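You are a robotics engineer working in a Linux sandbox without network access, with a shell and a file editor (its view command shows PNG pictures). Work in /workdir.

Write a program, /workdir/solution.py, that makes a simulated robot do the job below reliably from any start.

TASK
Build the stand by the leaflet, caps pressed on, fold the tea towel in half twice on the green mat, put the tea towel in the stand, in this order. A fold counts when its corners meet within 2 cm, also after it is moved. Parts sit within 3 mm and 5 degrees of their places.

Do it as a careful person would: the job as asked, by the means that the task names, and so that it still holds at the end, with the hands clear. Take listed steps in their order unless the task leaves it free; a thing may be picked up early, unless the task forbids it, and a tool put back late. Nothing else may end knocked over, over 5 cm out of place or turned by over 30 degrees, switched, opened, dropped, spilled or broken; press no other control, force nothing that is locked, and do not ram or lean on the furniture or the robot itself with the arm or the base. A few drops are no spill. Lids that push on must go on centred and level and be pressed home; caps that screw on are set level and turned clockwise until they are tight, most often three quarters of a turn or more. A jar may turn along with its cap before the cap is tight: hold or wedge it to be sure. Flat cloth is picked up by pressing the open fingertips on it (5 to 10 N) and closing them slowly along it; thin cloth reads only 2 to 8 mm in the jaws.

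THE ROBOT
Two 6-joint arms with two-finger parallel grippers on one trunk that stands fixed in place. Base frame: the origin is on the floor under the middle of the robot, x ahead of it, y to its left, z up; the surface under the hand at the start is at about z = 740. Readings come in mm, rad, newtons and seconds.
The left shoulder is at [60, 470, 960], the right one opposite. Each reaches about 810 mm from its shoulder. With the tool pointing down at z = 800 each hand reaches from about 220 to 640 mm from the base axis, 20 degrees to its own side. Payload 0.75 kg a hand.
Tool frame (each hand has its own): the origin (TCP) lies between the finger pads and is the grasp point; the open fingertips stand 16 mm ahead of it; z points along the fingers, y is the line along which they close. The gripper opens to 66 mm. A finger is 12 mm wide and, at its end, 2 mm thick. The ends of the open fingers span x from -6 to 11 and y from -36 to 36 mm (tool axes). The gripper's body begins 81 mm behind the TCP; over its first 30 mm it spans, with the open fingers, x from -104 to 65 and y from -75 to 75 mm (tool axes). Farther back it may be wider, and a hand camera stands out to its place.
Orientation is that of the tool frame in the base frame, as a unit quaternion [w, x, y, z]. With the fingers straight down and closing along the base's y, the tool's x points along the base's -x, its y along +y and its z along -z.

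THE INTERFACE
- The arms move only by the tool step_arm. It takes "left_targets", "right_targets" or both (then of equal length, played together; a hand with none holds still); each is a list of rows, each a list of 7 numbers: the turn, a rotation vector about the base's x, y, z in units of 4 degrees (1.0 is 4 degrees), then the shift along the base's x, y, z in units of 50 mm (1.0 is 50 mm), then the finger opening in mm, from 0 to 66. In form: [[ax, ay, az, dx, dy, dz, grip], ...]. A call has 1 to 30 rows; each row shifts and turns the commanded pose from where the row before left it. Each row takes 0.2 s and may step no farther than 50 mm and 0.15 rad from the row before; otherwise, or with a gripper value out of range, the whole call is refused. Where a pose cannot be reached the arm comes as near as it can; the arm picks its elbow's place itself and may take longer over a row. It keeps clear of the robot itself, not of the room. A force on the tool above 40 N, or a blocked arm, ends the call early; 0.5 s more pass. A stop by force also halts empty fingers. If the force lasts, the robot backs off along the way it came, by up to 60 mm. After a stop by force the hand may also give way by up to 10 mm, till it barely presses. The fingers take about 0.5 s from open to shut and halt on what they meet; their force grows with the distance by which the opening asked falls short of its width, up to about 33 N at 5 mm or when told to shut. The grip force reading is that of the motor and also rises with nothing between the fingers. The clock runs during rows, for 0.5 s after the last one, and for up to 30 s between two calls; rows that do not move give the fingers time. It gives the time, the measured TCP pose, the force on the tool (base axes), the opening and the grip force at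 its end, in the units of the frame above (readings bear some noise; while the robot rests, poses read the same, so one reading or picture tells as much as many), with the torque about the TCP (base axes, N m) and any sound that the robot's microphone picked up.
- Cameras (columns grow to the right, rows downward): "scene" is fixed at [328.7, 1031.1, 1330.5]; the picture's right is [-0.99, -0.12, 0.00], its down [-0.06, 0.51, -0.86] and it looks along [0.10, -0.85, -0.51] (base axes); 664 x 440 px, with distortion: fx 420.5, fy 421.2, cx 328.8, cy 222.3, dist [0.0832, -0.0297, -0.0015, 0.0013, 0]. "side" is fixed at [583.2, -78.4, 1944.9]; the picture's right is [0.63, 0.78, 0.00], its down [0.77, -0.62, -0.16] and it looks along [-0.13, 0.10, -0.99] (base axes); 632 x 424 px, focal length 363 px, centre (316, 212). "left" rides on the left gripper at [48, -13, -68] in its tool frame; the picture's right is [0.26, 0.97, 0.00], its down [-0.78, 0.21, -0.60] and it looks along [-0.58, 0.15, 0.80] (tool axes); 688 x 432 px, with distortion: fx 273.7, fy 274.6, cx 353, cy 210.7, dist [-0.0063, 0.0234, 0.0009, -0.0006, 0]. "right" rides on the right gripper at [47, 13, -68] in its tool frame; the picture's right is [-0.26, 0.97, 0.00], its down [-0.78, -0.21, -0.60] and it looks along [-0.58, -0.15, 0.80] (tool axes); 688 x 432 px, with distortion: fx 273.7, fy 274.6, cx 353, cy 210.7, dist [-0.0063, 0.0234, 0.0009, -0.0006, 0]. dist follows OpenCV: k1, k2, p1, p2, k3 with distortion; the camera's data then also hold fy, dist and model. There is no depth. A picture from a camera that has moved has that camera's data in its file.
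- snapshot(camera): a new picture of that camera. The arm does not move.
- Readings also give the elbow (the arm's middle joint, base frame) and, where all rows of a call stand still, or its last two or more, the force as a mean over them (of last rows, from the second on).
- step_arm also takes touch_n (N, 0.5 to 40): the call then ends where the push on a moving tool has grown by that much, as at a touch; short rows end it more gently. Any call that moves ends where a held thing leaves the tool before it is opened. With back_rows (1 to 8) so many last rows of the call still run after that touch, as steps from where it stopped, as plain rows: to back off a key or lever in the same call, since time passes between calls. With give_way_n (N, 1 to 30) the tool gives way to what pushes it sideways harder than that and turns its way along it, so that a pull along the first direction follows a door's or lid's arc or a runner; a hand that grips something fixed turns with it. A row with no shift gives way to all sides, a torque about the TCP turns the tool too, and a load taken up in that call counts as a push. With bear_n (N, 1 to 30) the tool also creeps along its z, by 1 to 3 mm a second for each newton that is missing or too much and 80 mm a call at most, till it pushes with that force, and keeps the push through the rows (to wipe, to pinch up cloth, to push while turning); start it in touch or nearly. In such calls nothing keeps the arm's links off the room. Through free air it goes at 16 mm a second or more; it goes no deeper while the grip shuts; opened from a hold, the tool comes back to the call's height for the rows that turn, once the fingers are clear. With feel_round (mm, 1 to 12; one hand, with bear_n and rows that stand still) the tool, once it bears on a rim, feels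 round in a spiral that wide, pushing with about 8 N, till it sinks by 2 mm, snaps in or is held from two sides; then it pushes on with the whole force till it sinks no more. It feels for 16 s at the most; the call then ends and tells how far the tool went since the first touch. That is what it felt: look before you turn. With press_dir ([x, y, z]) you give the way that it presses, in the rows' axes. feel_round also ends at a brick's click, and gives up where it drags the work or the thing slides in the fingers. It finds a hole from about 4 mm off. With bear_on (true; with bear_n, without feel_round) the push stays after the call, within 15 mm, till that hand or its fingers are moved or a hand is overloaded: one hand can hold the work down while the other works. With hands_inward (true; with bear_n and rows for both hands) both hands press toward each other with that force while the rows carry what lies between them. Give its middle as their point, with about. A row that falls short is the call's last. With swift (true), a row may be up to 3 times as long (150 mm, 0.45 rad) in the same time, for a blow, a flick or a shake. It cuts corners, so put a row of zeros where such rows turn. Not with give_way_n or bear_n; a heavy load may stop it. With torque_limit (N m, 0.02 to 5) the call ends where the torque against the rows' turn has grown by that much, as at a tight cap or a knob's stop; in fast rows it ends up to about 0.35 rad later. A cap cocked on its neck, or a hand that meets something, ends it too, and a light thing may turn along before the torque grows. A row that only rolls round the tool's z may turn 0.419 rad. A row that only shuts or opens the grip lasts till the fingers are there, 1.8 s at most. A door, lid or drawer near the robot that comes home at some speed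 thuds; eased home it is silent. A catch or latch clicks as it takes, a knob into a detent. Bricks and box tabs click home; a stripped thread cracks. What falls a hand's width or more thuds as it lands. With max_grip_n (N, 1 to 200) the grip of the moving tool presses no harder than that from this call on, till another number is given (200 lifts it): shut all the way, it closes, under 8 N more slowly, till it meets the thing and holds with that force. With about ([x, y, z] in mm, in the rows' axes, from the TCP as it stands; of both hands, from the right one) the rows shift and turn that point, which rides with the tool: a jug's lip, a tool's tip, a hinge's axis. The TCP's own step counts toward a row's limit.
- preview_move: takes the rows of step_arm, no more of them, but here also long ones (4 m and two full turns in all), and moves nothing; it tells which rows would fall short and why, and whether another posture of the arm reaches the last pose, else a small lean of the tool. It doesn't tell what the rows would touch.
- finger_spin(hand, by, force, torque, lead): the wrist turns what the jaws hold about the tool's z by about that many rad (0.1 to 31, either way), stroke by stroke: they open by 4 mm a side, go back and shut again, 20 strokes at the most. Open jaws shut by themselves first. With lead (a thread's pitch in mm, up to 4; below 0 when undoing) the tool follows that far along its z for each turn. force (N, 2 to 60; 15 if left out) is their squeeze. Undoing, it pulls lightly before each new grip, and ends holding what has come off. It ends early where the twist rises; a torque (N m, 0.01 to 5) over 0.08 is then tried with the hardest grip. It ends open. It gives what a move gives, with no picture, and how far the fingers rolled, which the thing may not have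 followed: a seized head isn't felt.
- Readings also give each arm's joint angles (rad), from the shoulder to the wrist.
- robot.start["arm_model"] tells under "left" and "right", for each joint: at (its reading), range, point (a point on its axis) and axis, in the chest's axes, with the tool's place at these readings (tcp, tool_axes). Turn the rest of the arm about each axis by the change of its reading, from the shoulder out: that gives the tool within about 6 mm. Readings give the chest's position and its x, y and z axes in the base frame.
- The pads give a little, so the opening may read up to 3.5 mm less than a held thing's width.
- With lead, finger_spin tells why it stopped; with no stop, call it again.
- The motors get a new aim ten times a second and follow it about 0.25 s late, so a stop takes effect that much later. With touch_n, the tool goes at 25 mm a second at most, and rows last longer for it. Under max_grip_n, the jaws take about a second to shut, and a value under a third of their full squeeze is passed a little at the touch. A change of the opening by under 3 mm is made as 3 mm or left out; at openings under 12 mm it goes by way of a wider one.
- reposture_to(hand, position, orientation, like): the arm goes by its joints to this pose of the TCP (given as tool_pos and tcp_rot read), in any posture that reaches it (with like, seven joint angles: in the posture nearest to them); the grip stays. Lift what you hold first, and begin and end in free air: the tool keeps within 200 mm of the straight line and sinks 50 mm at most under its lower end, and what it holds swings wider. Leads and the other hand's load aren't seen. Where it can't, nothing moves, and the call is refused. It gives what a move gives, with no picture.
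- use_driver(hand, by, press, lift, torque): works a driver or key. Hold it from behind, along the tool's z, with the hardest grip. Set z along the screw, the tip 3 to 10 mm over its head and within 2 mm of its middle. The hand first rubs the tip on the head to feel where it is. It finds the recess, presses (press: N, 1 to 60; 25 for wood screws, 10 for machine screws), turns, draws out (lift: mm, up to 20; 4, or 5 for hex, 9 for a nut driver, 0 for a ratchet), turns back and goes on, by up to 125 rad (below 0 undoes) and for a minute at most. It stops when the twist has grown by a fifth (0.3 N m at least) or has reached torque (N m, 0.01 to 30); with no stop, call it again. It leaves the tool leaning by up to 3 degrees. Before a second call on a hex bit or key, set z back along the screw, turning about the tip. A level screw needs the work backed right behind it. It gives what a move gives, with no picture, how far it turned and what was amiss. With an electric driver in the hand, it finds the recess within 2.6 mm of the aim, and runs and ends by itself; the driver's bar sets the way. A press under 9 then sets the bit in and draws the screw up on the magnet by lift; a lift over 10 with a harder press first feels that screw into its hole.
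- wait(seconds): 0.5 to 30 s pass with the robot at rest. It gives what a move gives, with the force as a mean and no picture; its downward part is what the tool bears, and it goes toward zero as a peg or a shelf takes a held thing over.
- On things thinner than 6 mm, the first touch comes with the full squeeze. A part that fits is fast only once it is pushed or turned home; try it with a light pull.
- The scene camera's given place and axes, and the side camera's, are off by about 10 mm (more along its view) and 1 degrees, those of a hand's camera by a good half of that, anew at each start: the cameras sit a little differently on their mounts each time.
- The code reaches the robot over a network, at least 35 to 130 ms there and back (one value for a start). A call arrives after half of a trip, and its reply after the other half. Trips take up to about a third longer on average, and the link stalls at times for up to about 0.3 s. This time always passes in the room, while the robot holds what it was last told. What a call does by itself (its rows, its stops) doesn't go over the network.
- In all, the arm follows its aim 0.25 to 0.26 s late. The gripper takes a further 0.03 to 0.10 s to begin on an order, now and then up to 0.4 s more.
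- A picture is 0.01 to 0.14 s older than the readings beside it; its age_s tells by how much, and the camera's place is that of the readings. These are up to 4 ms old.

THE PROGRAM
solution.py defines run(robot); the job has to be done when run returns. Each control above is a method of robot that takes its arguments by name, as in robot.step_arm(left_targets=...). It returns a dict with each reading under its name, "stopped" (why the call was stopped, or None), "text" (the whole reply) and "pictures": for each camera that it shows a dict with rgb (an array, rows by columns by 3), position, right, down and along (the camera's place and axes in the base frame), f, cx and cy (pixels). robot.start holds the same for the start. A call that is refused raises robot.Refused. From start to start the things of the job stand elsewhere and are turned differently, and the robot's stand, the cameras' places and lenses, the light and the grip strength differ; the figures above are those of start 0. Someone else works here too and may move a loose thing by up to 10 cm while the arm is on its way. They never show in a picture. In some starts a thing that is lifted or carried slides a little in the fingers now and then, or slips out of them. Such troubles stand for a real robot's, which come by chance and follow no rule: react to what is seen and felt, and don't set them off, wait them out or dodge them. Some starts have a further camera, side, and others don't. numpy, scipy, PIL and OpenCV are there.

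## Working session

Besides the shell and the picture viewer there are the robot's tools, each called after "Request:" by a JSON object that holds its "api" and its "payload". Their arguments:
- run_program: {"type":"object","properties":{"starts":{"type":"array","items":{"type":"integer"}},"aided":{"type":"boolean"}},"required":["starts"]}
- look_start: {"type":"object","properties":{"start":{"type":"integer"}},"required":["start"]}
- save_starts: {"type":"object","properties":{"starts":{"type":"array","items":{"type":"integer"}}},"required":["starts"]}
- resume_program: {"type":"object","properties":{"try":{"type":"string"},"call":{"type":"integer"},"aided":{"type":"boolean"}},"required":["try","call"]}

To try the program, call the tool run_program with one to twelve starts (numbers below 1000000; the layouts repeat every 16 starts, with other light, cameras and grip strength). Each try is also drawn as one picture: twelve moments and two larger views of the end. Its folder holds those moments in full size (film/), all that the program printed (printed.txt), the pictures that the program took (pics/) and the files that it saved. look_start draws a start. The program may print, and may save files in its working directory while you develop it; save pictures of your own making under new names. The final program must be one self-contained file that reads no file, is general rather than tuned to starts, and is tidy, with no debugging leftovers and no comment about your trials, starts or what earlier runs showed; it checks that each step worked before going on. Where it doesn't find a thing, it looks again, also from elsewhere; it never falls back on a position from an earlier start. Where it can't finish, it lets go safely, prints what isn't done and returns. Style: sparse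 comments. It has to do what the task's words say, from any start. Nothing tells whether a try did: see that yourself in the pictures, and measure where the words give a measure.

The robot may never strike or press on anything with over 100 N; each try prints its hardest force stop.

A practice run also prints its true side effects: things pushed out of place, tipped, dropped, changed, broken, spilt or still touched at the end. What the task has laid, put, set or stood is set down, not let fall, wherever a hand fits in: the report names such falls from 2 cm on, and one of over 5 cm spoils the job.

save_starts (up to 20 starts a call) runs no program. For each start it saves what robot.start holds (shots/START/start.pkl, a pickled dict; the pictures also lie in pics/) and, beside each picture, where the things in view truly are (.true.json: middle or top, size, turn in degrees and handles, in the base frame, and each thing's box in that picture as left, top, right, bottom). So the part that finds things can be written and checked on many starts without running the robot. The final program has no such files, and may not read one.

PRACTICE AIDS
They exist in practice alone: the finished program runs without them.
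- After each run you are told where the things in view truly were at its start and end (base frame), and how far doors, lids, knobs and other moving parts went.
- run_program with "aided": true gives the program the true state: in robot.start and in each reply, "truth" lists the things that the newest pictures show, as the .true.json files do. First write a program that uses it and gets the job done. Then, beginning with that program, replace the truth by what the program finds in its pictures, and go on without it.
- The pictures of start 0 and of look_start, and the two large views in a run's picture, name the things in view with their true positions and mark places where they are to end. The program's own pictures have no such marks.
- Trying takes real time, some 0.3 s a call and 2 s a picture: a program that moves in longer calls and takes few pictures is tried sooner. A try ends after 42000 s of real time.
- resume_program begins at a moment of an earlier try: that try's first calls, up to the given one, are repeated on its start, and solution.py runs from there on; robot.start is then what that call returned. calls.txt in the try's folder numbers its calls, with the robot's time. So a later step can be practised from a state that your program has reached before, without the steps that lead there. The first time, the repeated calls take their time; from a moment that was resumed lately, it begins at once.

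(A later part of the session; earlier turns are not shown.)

```bash
cd /workdir && wc -l src/*.py
```

```text
Run 075: closed-long-side scoop (w64, layer .7, 14 N) takes 4 layers 3/3, but in the hang the lower half's open end curls under (50). Ideas: closed END grip + comb over the price board toward robot; or corners in hand.
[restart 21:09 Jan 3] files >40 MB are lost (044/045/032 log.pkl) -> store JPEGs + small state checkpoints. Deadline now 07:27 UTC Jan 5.
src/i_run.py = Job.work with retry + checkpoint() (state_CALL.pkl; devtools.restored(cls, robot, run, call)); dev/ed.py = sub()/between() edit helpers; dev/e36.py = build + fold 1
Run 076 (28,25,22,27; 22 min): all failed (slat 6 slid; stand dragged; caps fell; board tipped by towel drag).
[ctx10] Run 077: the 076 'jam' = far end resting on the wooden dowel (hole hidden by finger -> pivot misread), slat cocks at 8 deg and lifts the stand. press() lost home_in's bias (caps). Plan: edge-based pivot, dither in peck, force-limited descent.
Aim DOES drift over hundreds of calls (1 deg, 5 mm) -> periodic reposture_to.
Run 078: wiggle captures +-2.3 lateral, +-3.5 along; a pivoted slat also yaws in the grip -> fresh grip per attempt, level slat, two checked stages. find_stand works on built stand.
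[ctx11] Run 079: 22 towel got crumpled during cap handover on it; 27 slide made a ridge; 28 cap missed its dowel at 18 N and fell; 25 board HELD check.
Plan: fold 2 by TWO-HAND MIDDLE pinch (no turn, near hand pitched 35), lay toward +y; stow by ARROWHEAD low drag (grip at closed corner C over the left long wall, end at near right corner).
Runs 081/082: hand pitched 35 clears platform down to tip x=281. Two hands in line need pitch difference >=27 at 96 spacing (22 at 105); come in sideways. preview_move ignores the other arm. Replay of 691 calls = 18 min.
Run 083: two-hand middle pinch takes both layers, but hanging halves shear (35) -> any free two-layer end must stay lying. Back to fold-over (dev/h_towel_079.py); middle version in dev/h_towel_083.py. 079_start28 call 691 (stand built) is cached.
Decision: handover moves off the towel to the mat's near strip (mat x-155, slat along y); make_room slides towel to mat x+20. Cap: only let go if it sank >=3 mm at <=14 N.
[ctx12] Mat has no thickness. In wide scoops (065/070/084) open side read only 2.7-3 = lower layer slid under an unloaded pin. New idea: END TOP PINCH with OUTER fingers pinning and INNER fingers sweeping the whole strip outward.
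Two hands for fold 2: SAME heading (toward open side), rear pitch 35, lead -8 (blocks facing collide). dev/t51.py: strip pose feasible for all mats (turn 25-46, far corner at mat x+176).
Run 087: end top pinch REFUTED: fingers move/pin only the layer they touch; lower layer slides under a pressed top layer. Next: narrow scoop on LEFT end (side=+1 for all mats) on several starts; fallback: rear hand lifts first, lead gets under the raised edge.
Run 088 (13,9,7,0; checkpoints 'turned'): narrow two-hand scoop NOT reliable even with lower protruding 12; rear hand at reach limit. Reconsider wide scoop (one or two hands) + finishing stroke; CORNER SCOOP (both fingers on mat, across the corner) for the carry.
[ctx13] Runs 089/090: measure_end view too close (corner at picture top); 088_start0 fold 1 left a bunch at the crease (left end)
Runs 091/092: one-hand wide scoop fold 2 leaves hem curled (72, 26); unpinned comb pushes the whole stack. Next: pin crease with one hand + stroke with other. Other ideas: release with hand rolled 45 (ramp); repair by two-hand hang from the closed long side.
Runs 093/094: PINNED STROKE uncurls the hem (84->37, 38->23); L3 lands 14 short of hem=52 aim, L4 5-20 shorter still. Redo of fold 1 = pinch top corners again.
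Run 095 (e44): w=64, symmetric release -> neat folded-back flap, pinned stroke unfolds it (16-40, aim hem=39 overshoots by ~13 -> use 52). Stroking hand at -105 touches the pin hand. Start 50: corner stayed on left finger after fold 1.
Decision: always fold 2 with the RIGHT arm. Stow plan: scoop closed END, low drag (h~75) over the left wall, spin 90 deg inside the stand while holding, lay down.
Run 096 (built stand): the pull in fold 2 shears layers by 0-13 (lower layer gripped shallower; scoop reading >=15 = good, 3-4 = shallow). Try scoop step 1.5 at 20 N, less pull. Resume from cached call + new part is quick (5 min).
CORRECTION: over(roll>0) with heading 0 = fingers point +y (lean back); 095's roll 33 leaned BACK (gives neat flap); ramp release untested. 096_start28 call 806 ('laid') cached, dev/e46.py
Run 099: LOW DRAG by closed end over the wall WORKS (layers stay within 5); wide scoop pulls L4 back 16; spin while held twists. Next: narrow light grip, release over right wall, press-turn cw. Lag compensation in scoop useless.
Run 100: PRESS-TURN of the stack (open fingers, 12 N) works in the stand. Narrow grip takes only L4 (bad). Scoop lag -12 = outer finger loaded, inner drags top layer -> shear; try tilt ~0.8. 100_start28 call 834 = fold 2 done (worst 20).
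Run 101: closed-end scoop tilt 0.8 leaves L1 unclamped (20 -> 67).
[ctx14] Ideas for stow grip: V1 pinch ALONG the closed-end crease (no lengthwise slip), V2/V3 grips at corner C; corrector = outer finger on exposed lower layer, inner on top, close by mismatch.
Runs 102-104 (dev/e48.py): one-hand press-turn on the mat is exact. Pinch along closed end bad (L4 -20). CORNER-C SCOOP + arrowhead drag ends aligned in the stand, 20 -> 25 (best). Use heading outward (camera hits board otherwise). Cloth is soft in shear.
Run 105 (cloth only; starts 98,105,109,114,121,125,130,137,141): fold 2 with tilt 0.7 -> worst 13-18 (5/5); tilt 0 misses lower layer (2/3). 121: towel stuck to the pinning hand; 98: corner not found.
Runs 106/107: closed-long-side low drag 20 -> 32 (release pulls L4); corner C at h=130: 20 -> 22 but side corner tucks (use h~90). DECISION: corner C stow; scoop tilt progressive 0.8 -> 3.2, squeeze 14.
   116 src/a_geom.py
   312 src/b_arm.py
   215 src/c_shot.py
   129 src/d_fit.py
   305 src/e_find.py
   130 src/f_hand.py
   428 src/g_build.py
   273 src/h_towel.py
    42 src/i_run.py
  1950 total
```

```bash
cd /workdir && cat src/h_towel.py src/i_run.py
```

```text
# ---------------------------------------------------------------- the towel

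P = dict(aside=12, ahead=18, roll=15, rate=2.4, outside=6, slide=4, taut=7, scoop2=64, hem2=50, reach=275, low=9, across2=8, force=10, roll2=0, pin=8,  #dev
         lanes=((0, -108, 10), (-20, -85, 7), (20, -85, 7)), scoop3=60, lag=0, tilt3=0.8, force3=12, tilt2=0.8, force2=10, twist=12, squeeze=14,  #dev
         stops=((-10, 80, 72, 0), (-5, 0, 65, 0), (0, -75, 60, 0), (-45, -50, 55, 45), (-62, 0, 50, 90), (-52, 0, 20, 90)))  #dev
PINCH = 48.0
STAND_BOX = [list(itertools.product(np.linspace(-146, 146, 9), (-116, 116), (-12, 0)))]
BUILT_BOX = [list(itertools.product(np.linspace(-146, 146, 9), (-116, 116), (-12, WOOD_TOP)))]
HALF_WIDTH = 68.0


def over(arm, point, heading, pitch=0.0, roll=0.0):
    """The fingertips at point, the hand leaning as far as its reach asks for."""
    point = np.asarray(point, float)
    pose = frame(point, spin(toward(heading) * roll)) @ tip_pose(np.zeros(3), heading, pitch)
    return leaned(arm, pose, point, 0.12)


def tips(arm):
    return apply(arm.pose, TIP * UP)


class Folder(Builder):
    """Folds the towel and lays it in the stand."""

    def cloth(self, shots):
        box = BUILT_BOX if self.built else STAND_BOX
        return ClothView([shot.without(box, self.stand) for shot in shots], self.mat)

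    def look_over_mat(self, places, tag):
        shots = []
        for arm in self.arms:
            shots += [self.look(arm, np.array([x, self.mat[1, 3] + arm.side * 160, CLOTH]), 0, 340, 12, 8, tag) for x in places]
            self.rest(arm)
        return self.cloth(shots)

    def lane(self):
        """The y at which the open towel lies on the mat, clear of the stand."""
        return max(self.mat[1, 3] + np.clip(-self.mat[1, 3], -15, 15), apply(self.stand, STAND_BOX[0])[:, 1].max() + 225)

    def square_towel(self, ahead):
        """Slides the open towel until it lies square, so far ahead of the mat's middle; returns its pose."""
        for attempt in range(3):
            towel, share = self.look_over_mat((310, 460, 600), 'towel').whole(TOWEL)
            home = frame([self.mat[0, 3] + ahead, self.lane(), CLOTH])
            say('TOWEL', towel[:3, 3], float(deg(bearing(towel[:, 0]))), float(share), 'home', home[:3, 3]); peek(self, 'towel')  #dev
            if share < 0.4:
                raise Trouble('the towel does not lie open')
            spots = {arm: np.array([np.clip((home - towel)[0, 3], -60, 45), arm.side * 145, 0]) for arm in self.arms}
            if attempt == 2 or max(norm(apply(home, spot) - apply(towel, spot)) for spot in spots.values()) < 16:
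                return towel
            self.slide(towel, home, spots)

    def pinch_corner(self, arm, towel):
        """Pinches up the far corner on the arm's side; returns the hand's pitch."""
        corner = towel @ frame([TOWEL[0], arm.side * TOWEL[1], 0])
        shot = self.look(arm, apply(corner, [-25, -arm.side * 25, 0]), 0, 210, 13, 12, 'corner')
        corner, share = self.cloth([shot]).corner(corner, arm.side, (50, 50), 40)
        say('CORNER', arm.name, corner[:3, 3], float(deg(bearing(corner[:, 0]))), float(share))  #dev
        if share < 0.6:
            raise Trouble('a corner of the towel is not where it was')
        heading, inward = bearing(corner[:, 0]), -arm.side * corner[:3, 1]
        end = apply(corner, [-P['ahead'], 0, 0]) + (P['aside'] + PINCH) * inward
        pitch = least_pitch(arm, end - 8 * corner[:3, 0], heading)
        end -= 18 * pitch * corner[:3, 0]
        start = end - (PINCH / 2 - 1) * inward
        self.travel(arm, tip_pose(start + 70 * UP, heading, pitch), tip_pose(start + 9 * UP, heading, pitch), opening=PINCH)
        self.settle(arm, within=2)
        self.move(arm, tip_pose(start - 6 * UP, heading, pitch), speed=30)
        self.move_together({arm: [tip_pose(end - 6 * UP, heading, pitch)]}, speed=12, pressing=True, grips={arm: 0})
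        self.jaws(arm, 0, 2)
        say('PINCH', arm.name, float(deg(pitch)), arm.opening, arm.force, (arm.pose - arm.goal)[:3, 3])  #dev
        self.move(arm, tip_pose(end + 14 * UP, heading, pitch), speed=60)
        if arm.opening < 1:
            raise Trouble(f'the {arm.name} hand missed the towel')
        return pitch

    def far_corners(self, edge, legs, reach, tag):
        """The corners at both ends of a far edge as each hand sees them from where it is, and how well."""
        found = [self.cloth([self.shoot(arm, tag)]).corner(edge @ frame([0, arm.side * TOWEL[1], 0]), arm.side, legs, reach, 6)
                 for arm in self.arms]
        corners, shares = np.array([corner[:3, 3] for corner, _ in found]), np.array([share for _, share in found])
        c = peek(self, tag); say('FAR', tag, corners[:, :2].ravel(), shares, *([] if c is None else ['lower', (corners - c[[0, 1]])[:, :2].ravel(), 'top', (corners - c[[3, 2]])[:, :2].ravel()]))  #dev
        return corners, shares

    def fold_lengthwise(self):
        """Lifts the towel by its far corners, lays half of it toward the robot and the other half back over it."""
        towel = self.square_towel(-42)
        pitches = {arm: self.pinch_corner(arm, towel) for arm in self.arms}
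        span, length = norm((self.left.goal - self.right.goal)[:2, 3]), 2 * TOWEL[0] - P['ahead']
        edge = frame([self.mat[0, 3] - 12, self.lane() - 10, CLOTH])

        def both(*stops):
            """Each stop: where the held edge is, from where it is to end, its height and the added pitch and roll."""
            return {arm: [over(arm, apply(edge, [x - P['ahead'], arm.side * span / 2, height]), bearing(edge[:, 0]),
                               min(pitch + rad(lean), rad(38)), arm.side * rad(roll)) for x, height, lean, roll in stops]
                    for arm, pitch in pitches.items()}

        lift = both((95, length, 35, 0))
        self.move_together({arm: [shifted(arm.goal, [-40, 0, 120])] + lift[arm] for arm in self.arms}, speed=120)
        for _ in range(8):
            span += 8
            self.move_together(both((95, length, 35, 0)))
            reached = (tips(self.left) - tips(self.right))[1]
            if span - reached > 4:
                break
        span = reached
        say('span', span, self.left.opening, self.right.opening); peek(self, 'hang')  #dev
        self.move_together(both((75, length - 70, 30, 0), (-20, 145, 15, 0), (-104, 140, 5, 0)), speed=80)
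        edge = shifted(edge, [-8, 10, 0])
        stops = (-80, 80, 25, 0), (-35, 44, 35, 0)
        for look in range(4):
            self.move_together(both(*stops), speed=80)
            expected = apply(edge, [[0, TOWEL[1], 0], [0, -TOWEL[1], 0]])
            corners, shares = self.far_corners(edge, (16, 30), 16 if look and shares.min() > 0.45 else 40, 'edge')
            corners = np.where(shares[:, None] > 0.45, corners, expected + 6 * edge[:3, 0])
            edge = frame(corners.mean(0), rz(bearing(corners[0] - corners[1]) - np.pi / 2))
            if look and shares.min() > 0.45:
                break
            stops = (-10, 28, 28, 0),
        self.strip = edge @ frame([-HALF_WIDTH, 0, 0])
        edge = edge @ frame([-2, 3, 0])
        self.move_together(both((0, 24, 5, P['roll']), (1, 8, 0, P['roll'] / 2)), speed=60)
        self.move_together(both((1, -2, 0, 0)), speed=30)
        span += 60
        self.move_together(both((1, -2, 0, 0)), speed=20, pressing=True, grips=dict.fromkeys(self.arms, PINCH))
        say('released', edge[:2, 3], float(deg(bearing(edge[:, 0]))), *[(arm.pose - arm.goal)[:3, 3] for arm in self.arms])  #dev
        self.move_together({arm: [raised(arm.pose, 15), leaned(arm, raised(arm.goal, 130))] for arm in self.arms}, speed=80)
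        peek(self, 'laid1')  #dev
        self.free_hands()

    def slide(self, start, end, spots):
        """Presses the fingertips on spots of the towel, {arm: spot}, and takes it, taut, from one level pose to another."""
        middle = np.mean(list(spots.values()), axis=0)

        def poses(height, *shares):
            return {arm: [over(arm, apply(blend(start, end, share), spot + P['taut'] * (share > 0) * unit(spot - middle)) + height * UP, 0)
                          for share in shares] for arm, spot in spots.items()}

        for arm in spots:
            self.travel(arm, *poses(45, 0)[arm], *poses(14, 0)[arm], opening=0)
        self.move_together(poses(2, 0), speed=30)
        self.move_together(poses(2, 0.05, 0.25, 0.5, 0.75, 1), speed=50, push=dict.fromkeys(spots, -P['slide'] * UP))
        say('   slide', *[tips(arm) - apply(end, spot) for arm, spot in spots.items()], float(norm(tips(self.left) - tips(self.right))))  #dev
        for arm in spots:
            arm.goal = arm.pose
        self.move_together({arm: [raised(arm.pose, 15), leaned(arm, raised(arm.pose, 70))] for arm in spots}, speed=80)
        for arm in spots:
            self.rest(arm)

    def measure_end(self, arm, guess, half=HALF_WIDTH):
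        """The end of the folded towel near guess, with x pointing out of it, and half its width."""
        for _ in range(2):
            spot = apply(guess, [-15, 0, 0])
            view = self.cloth([self.look(arm, spot, arm.natural_heading(spot), 280, 14, 12, 'end')])
            found = [view.corner(guess @ frame([0, side * half, 0]), side, (45, 45), 45, 18) for side in (1, -1)]
            (first, second), share = (corner[:3, 3] for corner, _ in found), min(share for _, share in found)
            say('END', arm.name, first, second, float(norm(first - second)), float(deg(bearing(first - second))) - 90, float(share)); peek(self, 'end')  #dev
            if share > 0.5 and abs(norm(first - second) / 2 - half) < 12:
                return frame((first + second) / 2, rz(bearing(first - second) - np.pi / 2)), norm(first - second) / 2
            guess = frame((first + second) / 2, guess[:3, :3])
        raise Trouble('an end of the towel is not where it was')

    def scoop(self, arm, edge, opening, tilt=2.0, force=10):
        """Gathers all layers at an edge, whose x points into the cloth: one finger pins them and the other sweeps in."""
        inward, pin = edge[:3, 0], apply(edge, [opening - P['outside'], 0, 0])
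        heading = handy(arm, pin, bearing(edge[:, 1]))
        pitch = max(least_pitch(arm, spot, heading) for spot in (pin, edge[:3, 3]))
        poses = [frame(pin, spin(np.cross(inward, UP) * rad(angle))) @ tip_pose(ahead * inward, heading, pitch)
                 for ahead, angle in np.linspace((-opening / 2, tilt), (P['lag'], 2 * tilt + 1.6), int(opening / P['rate']))]
        self.travel(arm, raised(poses[0], 50), raised(poses[0], 14), opening=opening)
        self.settle(arm, within=2)
        self.move(arm, poses[0], speed=30)
        push = {arm: -force * UP}
        self.move_together({arm: poses[:1] * 3}, speed=0, push=push)
        say('PRESSED', tips(arm) - apply(arm.goal, TIP * UP), 'tilt', float(deg(arm.pose[2, 1]) * np.sign(arm.pose[:3, 1] @ inward)))  #dev
        self.move_together({arm: poses[1:]}, speed=0, grips={arm: 0}, push=push, max_grip_n=P['squeeze'])
        self.jaws(arm, 0, 2)
        say('SCOOP', float(deg(arm.pose[2, 1]) * np.sign(arm.pose[:3, 1] @ inward)), np.r_[arm.opening, arm.force, tips(arm) - apply(arm.goal, TIP * UP)]); peek(self, 'scooped')  #dev
        self.shoot(arm, 'scooped')  #dev
        self.move(arm, shifted(poses[-1], 15 * UP - P['lag'] * inward), speed=60)
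        if arm.opening < 1:
            raise Trouble(f'the {arm.name} hand missed the towel')

    def fold_across(self):
        """The right hand lays the right end on the left one, which the left hand watches."""
        arm, hem = self.right, P['hem2']
        near, half = self.measure_end(arm, self.strip @ frame([0, -TOWEL[1], 0], rz(-np.pi / 2)))
        near = near @ HALF_TURN
        self.scoop(arm, near @ frame([0, -P['across2'], 0]), P['scoop2'], P['tilt2'], P['force2'])
        far = near @ frame([P['reach'], 0, 0])

        def path(*stops):
            """Each stop: where the held end is from the far one, its height and the hand's roll."""
            return [over(arm, apply(far, [x - hem, -P['across2'], height]), bearing(far[:, 0]) - np.pi / 2, 0, rad(roll))
                    for x, height, roll in stops]

        self.move(arm, *path((-225, 60, 0), (-265, 110, 0), (-235, 120, 0), (-180, 140, 0), (-130, 120, 10)), speed=80)
        far, half = self.measure_end(self.left, far)
        say('FAR', apply(inverse(near), far[:3, 3]), float(deg(bearing(far[:, 0]) - bearing(near[:, 0]))), arm.opening)  #dev
        watch(self, self.left, apply(far, [-25, -10, 15]), bearing(-far[:, 0]) + 0.2, 250, 45)  #dev
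        roll, low = P['roll2'], P['low']
        self.move(arm, *path((-60, 80, 0), (-25, 45, roll), (-6, 24, roll), (0, 14, roll)), speed=60)
        self.settle(arm, within=2, tries=3)
        peek(self, 'low')  #dev
        self.move(arm, *path((0, low, roll)), speed=30)
        rise = OPEN / 2 * abs(arm.goal[2, 1])
        self.move_together({arm: [raised(arm.goal, rise)]}, speed=4, grips={arm: OPEN})
        self.jaws(arm, OPEN, 2)
        peek(self, 'opened')  #dev
        self.move(arm, shifted(arm.pose, -15 * arm.pose[:3, 2]), leaned(arm, shifted(arm.goal, -70 * arm.goal[:3, 2])), speed=60)
        peek(self, 'left')  #dev
        self.open_end = far
        checkpoint(self, 'laid')  #dev
        self.smooth()

    def smooth(self):
        """The right hand holds the fold down while the left one strokes the hem flat."""
        far, heading = self.open_end, bearing(self.open_end[:, 0])
        self.watcher = None  #dev
        pin = over(self.right, apply(far, [-178, 0, 3.4]), heading - np.pi / 2, 0, rad(25))
        self.right.grip = 16
        self.move(self.right, raised(pin, 70), raised(pin, 25))
        self.move(self.right, raised(pin, 4), speed=30)
        self.move_together({self.right: [raised(pin, 4)] * 3}, speed=0, push={self.right: -P['pin'] * UP})
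        for y, start, height in P['lanes']:
            poses = [tip_pose(apply(far, [x, y, z]), heading + np.pi, rad(35))
                     for x, z in ((-20, 60), (start, 55), (start, height + 4), (start + 15, height), (-8, height), (-8, 55))]
            self.move(self.left, *poses[:3])
            self.settle(self.left, within=2, tries=3)
            self.move(self.left, *poses[3:5], speed=40)
            say('STROKE', tips(self.left) - apply(self.left.goal, TIP * UP), tips(self.right) - apply(self.right.goal, TIP * UP))  #dev
            self.move(self.left, poses[5])
            peek(self, 'combed')  #dev
        self.move(self.left, shifted(self.left.goal, [0, 80, 60]))
        self.move(self.right, raised(self.right.pose, 15), raised(pin, 70), speed=60)
        watch(self, self.left, apply(far, [-25, -10, 15]), bearing(-far[:, 0]) + 0.2, 250, 45); peek(self, 'done'); self.watcher = None  #dev
        self.rest(self.left)

    def stow(self):
        """Draws the towel by its fold over the left wall, turns it inside the stand and lays it down."""
        arm = self.right
        middle, gate = apply(self.open_end, [-FOLDED[1], 0, 0]), apply(self.stand, [10, DOWEL_Y, 0])
        shift = np.array([gate[0] - middle[0], max(gate[1] + 185 - middle[1], 0), 0])
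        self.drag(arm, middle + 6 * UP, middle + shift + 6 * UP, 0)
        end, _ = self.measure_end(arm, shifted(self.open_end, shift) @ frame([-2 * FOLDED[1], 0, 0]) @ HALF_TURN)
        self.scoop(arm, end @ HALF_TURN, P['scoop3'], P['tilt3'], P['force3'])
        heading, ahead = bearing(end[:, 1]), bearing(self.stand[:, 0])

        def inside(x, y, height, turn=0, offset=0):
            return tip_pose(apply(self.stand, [x, y, height] + offset * toward(rad(90 - turn))), ahead - rad(turn), rad(10))

        self.move(arm, tip_pose(apply(end, [-35, 0, 85]), heading), speed=60)
        peek(self, 'stow')  #dev
        for stop in (5, 80, 68), (5, 0, 60), (5, -95, 50), (5, -97, 38):
            self.move(arm, inside(*stop), speed=60)
            if not self.watcher: watch(self, self.left, apply(self.stand, [-10, 130, 20]), -1.2, 400, 45)  #dev
        peek(self, 'stow')  #dev
        self.move_together({arm: [inside(5, -125, 38)]}, speed=20, grips={arm: 56})
        self.move(arm, raised(arm.goal, 40))
        peek(self, 'stow')  #dev
        arm.grip = OPEN
        self.move(arm, inside(15, -45, 76, 0, 40), inside(15, -45, 20, 0, 40))
        self.move(arm, inside(15, -45, 4, 0, 40), speed=30)
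        for stop in (15, -45, 4, 0), (10, -40, 4, 30), (5, -28, 4, 60), (0, 0, 4, 90):
            self.move_together({arm: [inside(*stop, 40)]}, speed=60, push={arm: -P['twist'] * UP})
            peek(self, 'stow'); say('TURN', tips(arm) - apply(arm.goal, TIP * UP), deg(turn_of(arm.pose @ inverse(arm.goal))))  #dev
        arm.goal = arm.pose
        self.move(arm, raised(arm.pose, 15), raised(arm.pose, 120), speed=80)
        peek(self, 'stow')  #dev
        self.look(arm, self.stand[:3, 3], ahead + 1.3, 330, 14, 8, 'stowed')


# ---------------------------------------------------------------- the whole job

class Job(Folder):
    def steps(self):
        steps = [('calibrating the hands', self.prepare), ('making room', self.make_room), ('clearing the base', self.park_board)]
        steps += [(f'part {count + 1} of the stand', functools.partial(self.add, count)) for count in range(len(LEAFLET))]
        steps += [(f'cap {count + 1}', functools.partial(self.add_cap, seat)) for count, seat in enumerate(CAP_SEATS)]
        return steps + [('the first fold', self.fold_lengthwise), ('the second fold', self.fold_across), ('stowing the towel', self.stow)]

    def make_room(self):
        self.survey_stand()
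        self.square_towel(22)
        self.free_hands()

    def attempt(self, step):
        """Runs a step; returns what went wrong, if anything did."""
        try:
            step()
        except (Trouble, self.robot.Refused) as trouble:
            say('TROUBLE', self.calls, trouble, '|', *[f.name for f in traceback.extract_tb(trouble.__traceback__)[1:]]); peek(self, 'trouble')  #dev
            return trouble
        return None

    def work(self, steps):
        for done, (name, step) in enumerate(steps):
            for self.troubled in (False, True, True, True):
                trouble = self.attempt(step)
                if trouble is None:
                    break
                self.slats, self.caps = [], []
                self.attempt(self.free_hands)
            else:
                print(f'Stopped at {name}: {trouble}. Not done: {", ".join(name for name, _ in steps[done:])}.')
                return
            checkpoint(self, name)  #dev


def run(robot):
    job = Job(robot)
    job.work(job.steps())
```

```bash
cd /workdir && cat dev/e48.py dev/e49.py dev/devtools.py dev/ed.py
```

```text
def pinch(job, arm, spot, heading, opening, force, drift=np.zeros(3)):
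    poses = [tip_pose(spot + s * drift, heading) for s in np.linspace(0, 1, int(opening / 2.4))]
    job.travel(arm, raised(poses[0], 50), raised(poses[0], 18), opening=opening)
    job.settle(arm, within=1.5)
    job.move(arm, raised(poses[0], 2), speed=30)
    push = {arm: -force * UP}
    job.move_together({arm: poses[:1] * 3}, speed=0, push=push)
    say('PRESSED', tips(arm) - spot); peek(job, 'stow')
    job.move_together({arm: poses[1:]}, speed=0, grips={arm: 0}, push=push)
    job.jaws(arm, 0, 2)
    say('SCOOP', np.r_[arm.opening, arm.force, tips(arm) - apply(arm.goal, TIP * UP)]); peek(job, 'stow')
    job.move(arm, raised(poses[-1], 15), speed=60)

def twist(job, arm, stops, force=12):
    poses = [tip_pose(p + 4 * UP, h, rad(10)) for p, h in stops]
    job.travel(arm, raised(poses[0], 70), raised(poses[0], 16), opening=OPEN)
    job.move(arm, poses[0], speed=30)
    job.move_together({arm: poses[:1] * 2}, speed=0, push={arm: -force * UP})
    job.move_together({arm: poses[1:]}, speed=60, push={arm: -force * UP})
    arm.goal = arm.pose
    job.move(arm, raised(arm.pose, 15), raised(arm.pose, 120), speed=80)

def stack(job, guess):
    '''closed corner, x toward the open long side, y toward the open end'''
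    arm = job.right
    corner = guess @ frame([-70, -100, 0]) @ HALF_TURN
    spot = apply(corner, [-25, -25, 0])
    view = job.cloth([job.look(arm, spot, bearing(corner[:, 0]) + 0.8, 230, 13, 12, 'stow')])
    corner, share = view.corner(corner, 1, (90, 70), 40, 18)
    say('END', corner[:3, 3], float(deg(bearing(corner[:, 0]))), float(share))
    return corner @ HALF_TURN

def stow(job, V):
    arm, stand = job.right, job.stand
    ahead = bearing(stand[:, 0])
    middle, gate = apply(job.open_end, [-FOLDED[1], 0, 0]), apply(stand, [5, DOWEL_Y, 0])
    inside = lambda x, y, h, turn=0: tip_pose(apply(stand, [x, y, h]), ahead + rad(turn), rad(5))
    look_in = lambda: watch(job, job.left, apply(stand, [-10, 130, 20]), -1.2, 400, 45)
    peek(job, 'start')
    if V == 'long':
        goal = at_height(apply(stand, [5, DOWEL_Y + 150, 0]), CLOTH)
        h0 = bearing(job.open_end[:, 0]) - np.pi / 2
        twist(job, arm, [(middle + s * (goal - middle), h0 + s * (ahead + rad(95) - h0)) for s in np.linspace(0, 1, 5)])
        end = stack(job, frame(goal, rz(ahead + np.pi / 2))) @ frame([0, 100, 0]) @ HALF_TURN
        watch(job, job.left, end[:3, 3] + [0, 40, 10], -1.1, 300, 45)
        job.scoop(arm, end @ HALF_TURN, 64, 2.2, 12)
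        job.move(arm, tip_pose(apply(end, [-35, 0, 80]), ahead), speed=60); peek(job, 'stow'); look_in()
        for stop in (5, 100, 66), (5, 30, 55), (5, -30, 45), (5, -32, 20), (5, -20, 6):
            job.move(arm, inside(*stop), speed=60); peek(job, 'stow')
        job.move_together({arm: [inside(5, -53, 6)]}, speed=20, grips={arm: 66}); peek(job, 'stow')
    elif V == 'end':
        shift = np.array([gate[0] - middle[0], max(gate[1] + 185 - middle[1], 0), 0])
        job.drag(arm, middle + 6 * UP, middle + shift + 6 * UP, 0)
        end, _ = job.measure_end(arm, shifted(job.open_end, shift) @ frame([-2 * FOLDED[1], 0, 0]) @ HALF_TURN)
        watch(job, job.left, end[:3, 3] + [0, 40, 10], -1.1, 300, 45)
        heading = bearing(-end[:, 0])
        pinch(job, arm, apply(end, [-9, 0, 0]), heading, 62, 10)
        job.move(arm, tip_pose(apply(end, [0, 0, 80]), heading), speed=60); peek(job, 'stow'); job.shoot(arm, 'stow'); look_in()
        for stop in (5, 90, 60), (5, 0, 55), (5, -110, 50), (5, -110, 40):
            job.move(arm, inside(*stop, 90), speed=60); peek(job, 'stow')
        job.shoot(arm, 'stow')
        job.move_together({arm: [inside(5, -110, 41, 90)] * 8}, speed=0, grips={arm: 66}); peek(job, 'stow')
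    elif V == 'corner':
        goal = at_height(apply(stand, [5, DOWEL_Y + 190, 0]), CLOTH)
        h0 = bearing(job.open_end[:, 0]) - np.pi / 2
        twist(job, arm, [(middle + s * (goal - middle), h0 + s * (ahead + rad(40) - h0)) for s in np.linspace(0, 1, 5)])
        corner = stack(job, frame(goal, rz(ahead + rad(35)))) @ frame(axes=rz(rad(45)))
        watch(job, job.left, corner[:3, 3] + [0, 40, 10], -1.1, 300, 45)
        heading = bearing(-corner[:, 0])
        pinch(job, arm, apply(corner, [21, 0, 0]), heading, 66, 8)
        job.move(arm, tip_pose(apply(corner, [10, 0, 80]), heading), speed=60); peek(job, 'stow'); job.shoot(arm, 'stow'); look_in()
        for stop in (-30, 110, 130, -100), (-50, 20, 130, -90), (-20, -40, 110, -70), (40, -65, 70, -55), (80, -55, 35, -45), (80, -50, 8, -45):
            job.move(arm, inside(*stop), speed=60); peek(job, 'stow')
        job.shoot(arm, 'stow')
        job.move_together({arm: [raised(arm.goal, 1)] * 8}, speed=0, grips={arm: 50}); peek(job, 'stow')
    job.move(arm, raised(arm.goal, 100), speed=80); peek(job, 'stow')
    job.look(arm, stand[:3, 3], ahead + 1.3, 330, 14, 8, 'stow')

def run(robot):
    try:
        job = restored(Job, robot, 100, 834)
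        for arm in job.arms: job.aim_at(arm, arm.aim)
        V = {106: 'long', 107: 'corner'}[run_number()]; say(V)
        stow(job, V)
    except Exception:
        say(traceback.format_exc())
VARIANTS = {6: dict(tilt2=0.7, force2=14), 7: dict(tilt2=0.7, force2=10, squeeze=12), 8: dict(tilt2=0, force2=10, squeeze=12)}
def run(robot):
    try:
        P.update(VARIANTS.get(start_number() // 16, {}))
        job = Job(robot)
        job.prepare(); job.survey_stand()
        job.fold_lengthwise(); checkpoint(job, 'fold1')
        job.fold_across(); checkpoint(job, 'fold2')
        job.look(job.right, apply(job.open_end, [-30, -30, 0]), 0.9, 170, 14, 25, 'done')
    except Exception:
        say(traceback.format_exc())
def watch(rig, arm, target, heading, distance, tilt):
    rig.travel(arm, view_pose(arm, target, heading, distance, 10, tilt), opening=66)
    rig.watcher = arm.name

def peek(rig, tag, cams=('scene',)):
    cams = ([rig.watcher] if getattr(rig, 'watcher', None) else []) + list(cams)
    for c in cams:
        r = rig.robot.snapshot(camera=c); rig.calls += 1
        keep('peek', tag, c, packed(r['pictures'][c]['rgb']))
    rig.truth = r.get('truth')
    for t in rig.truth or []:
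        if t['name'] == 'tea towel':
            c = np.array(t['own_corners'])
            f = lambda v: str(np.round(v).astype(int).tolist()).replace(' ', '')
            say('PEEK', rig.calls, tag, f(c), 'gaps', f(c[3] - c[0]), f(c[2] - c[1]), *(['second', f(c[0] - c[1]), f(c[3] - c[2]), 'worst', round(max(norm(a - b) for a in c for b in c))] if norm(c[0] - c[1]) < 100 else []))
            return np.array(t['own_corners'])

def run_number():
    import os
    return int(os.path.basename(os.getcwd()).split('_')[0])

def start_number():
    import os
    return int(os.path.basename(os.getcwd()).split('start')[1].split('_')[0])

def checkpoint(job, tag):
    state = {k: v for k, v in vars(job).items() if k not in ('robot', 'reply', 'left', 'right', 'arms', 'built', 'slats', 'truth')}
    state.update(built=len(job.built), left=vars(job.left), right=vars(job.right))
    pickle.dump(state, open(f'state_{job.calls}.pkl', 'wb')); say('CHECKPOINT', tag, job.calls, 't', job.clock)

def restored(cls, robot, run, call):
    class R:
        start = pickle.load(open(f'/workdir/shots/{start_number() % 16}/start.pkl', 'rb'))
    job = cls(R); job.robot = robot
    state = pickle.load(open(f'/workdir/runs/{run:03d}_start{start_number()}/state_{call}.pkl', 'rb'))
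    for arm in job.arms: vars(arm).update(state.pop(arm.name))
    vars(job).update(state); job.built = LEAFLET[:job.built]
    return job
def sub(fn, *pairs):
    s=open(fn).read()
    for a,b in pairs:
        assert s.count(a)==1, (fn, a, s.count(a))
        s=s.replace(a,b)
    open(fn,'w').write(s)
def between(fn, a, b, new):
    s=open(fn).read(); i=s.index(a); j=len(s) if b is None else s.index(b,i+1)
    open(fn,'w').write(s[:i]+new+s[j:])
```

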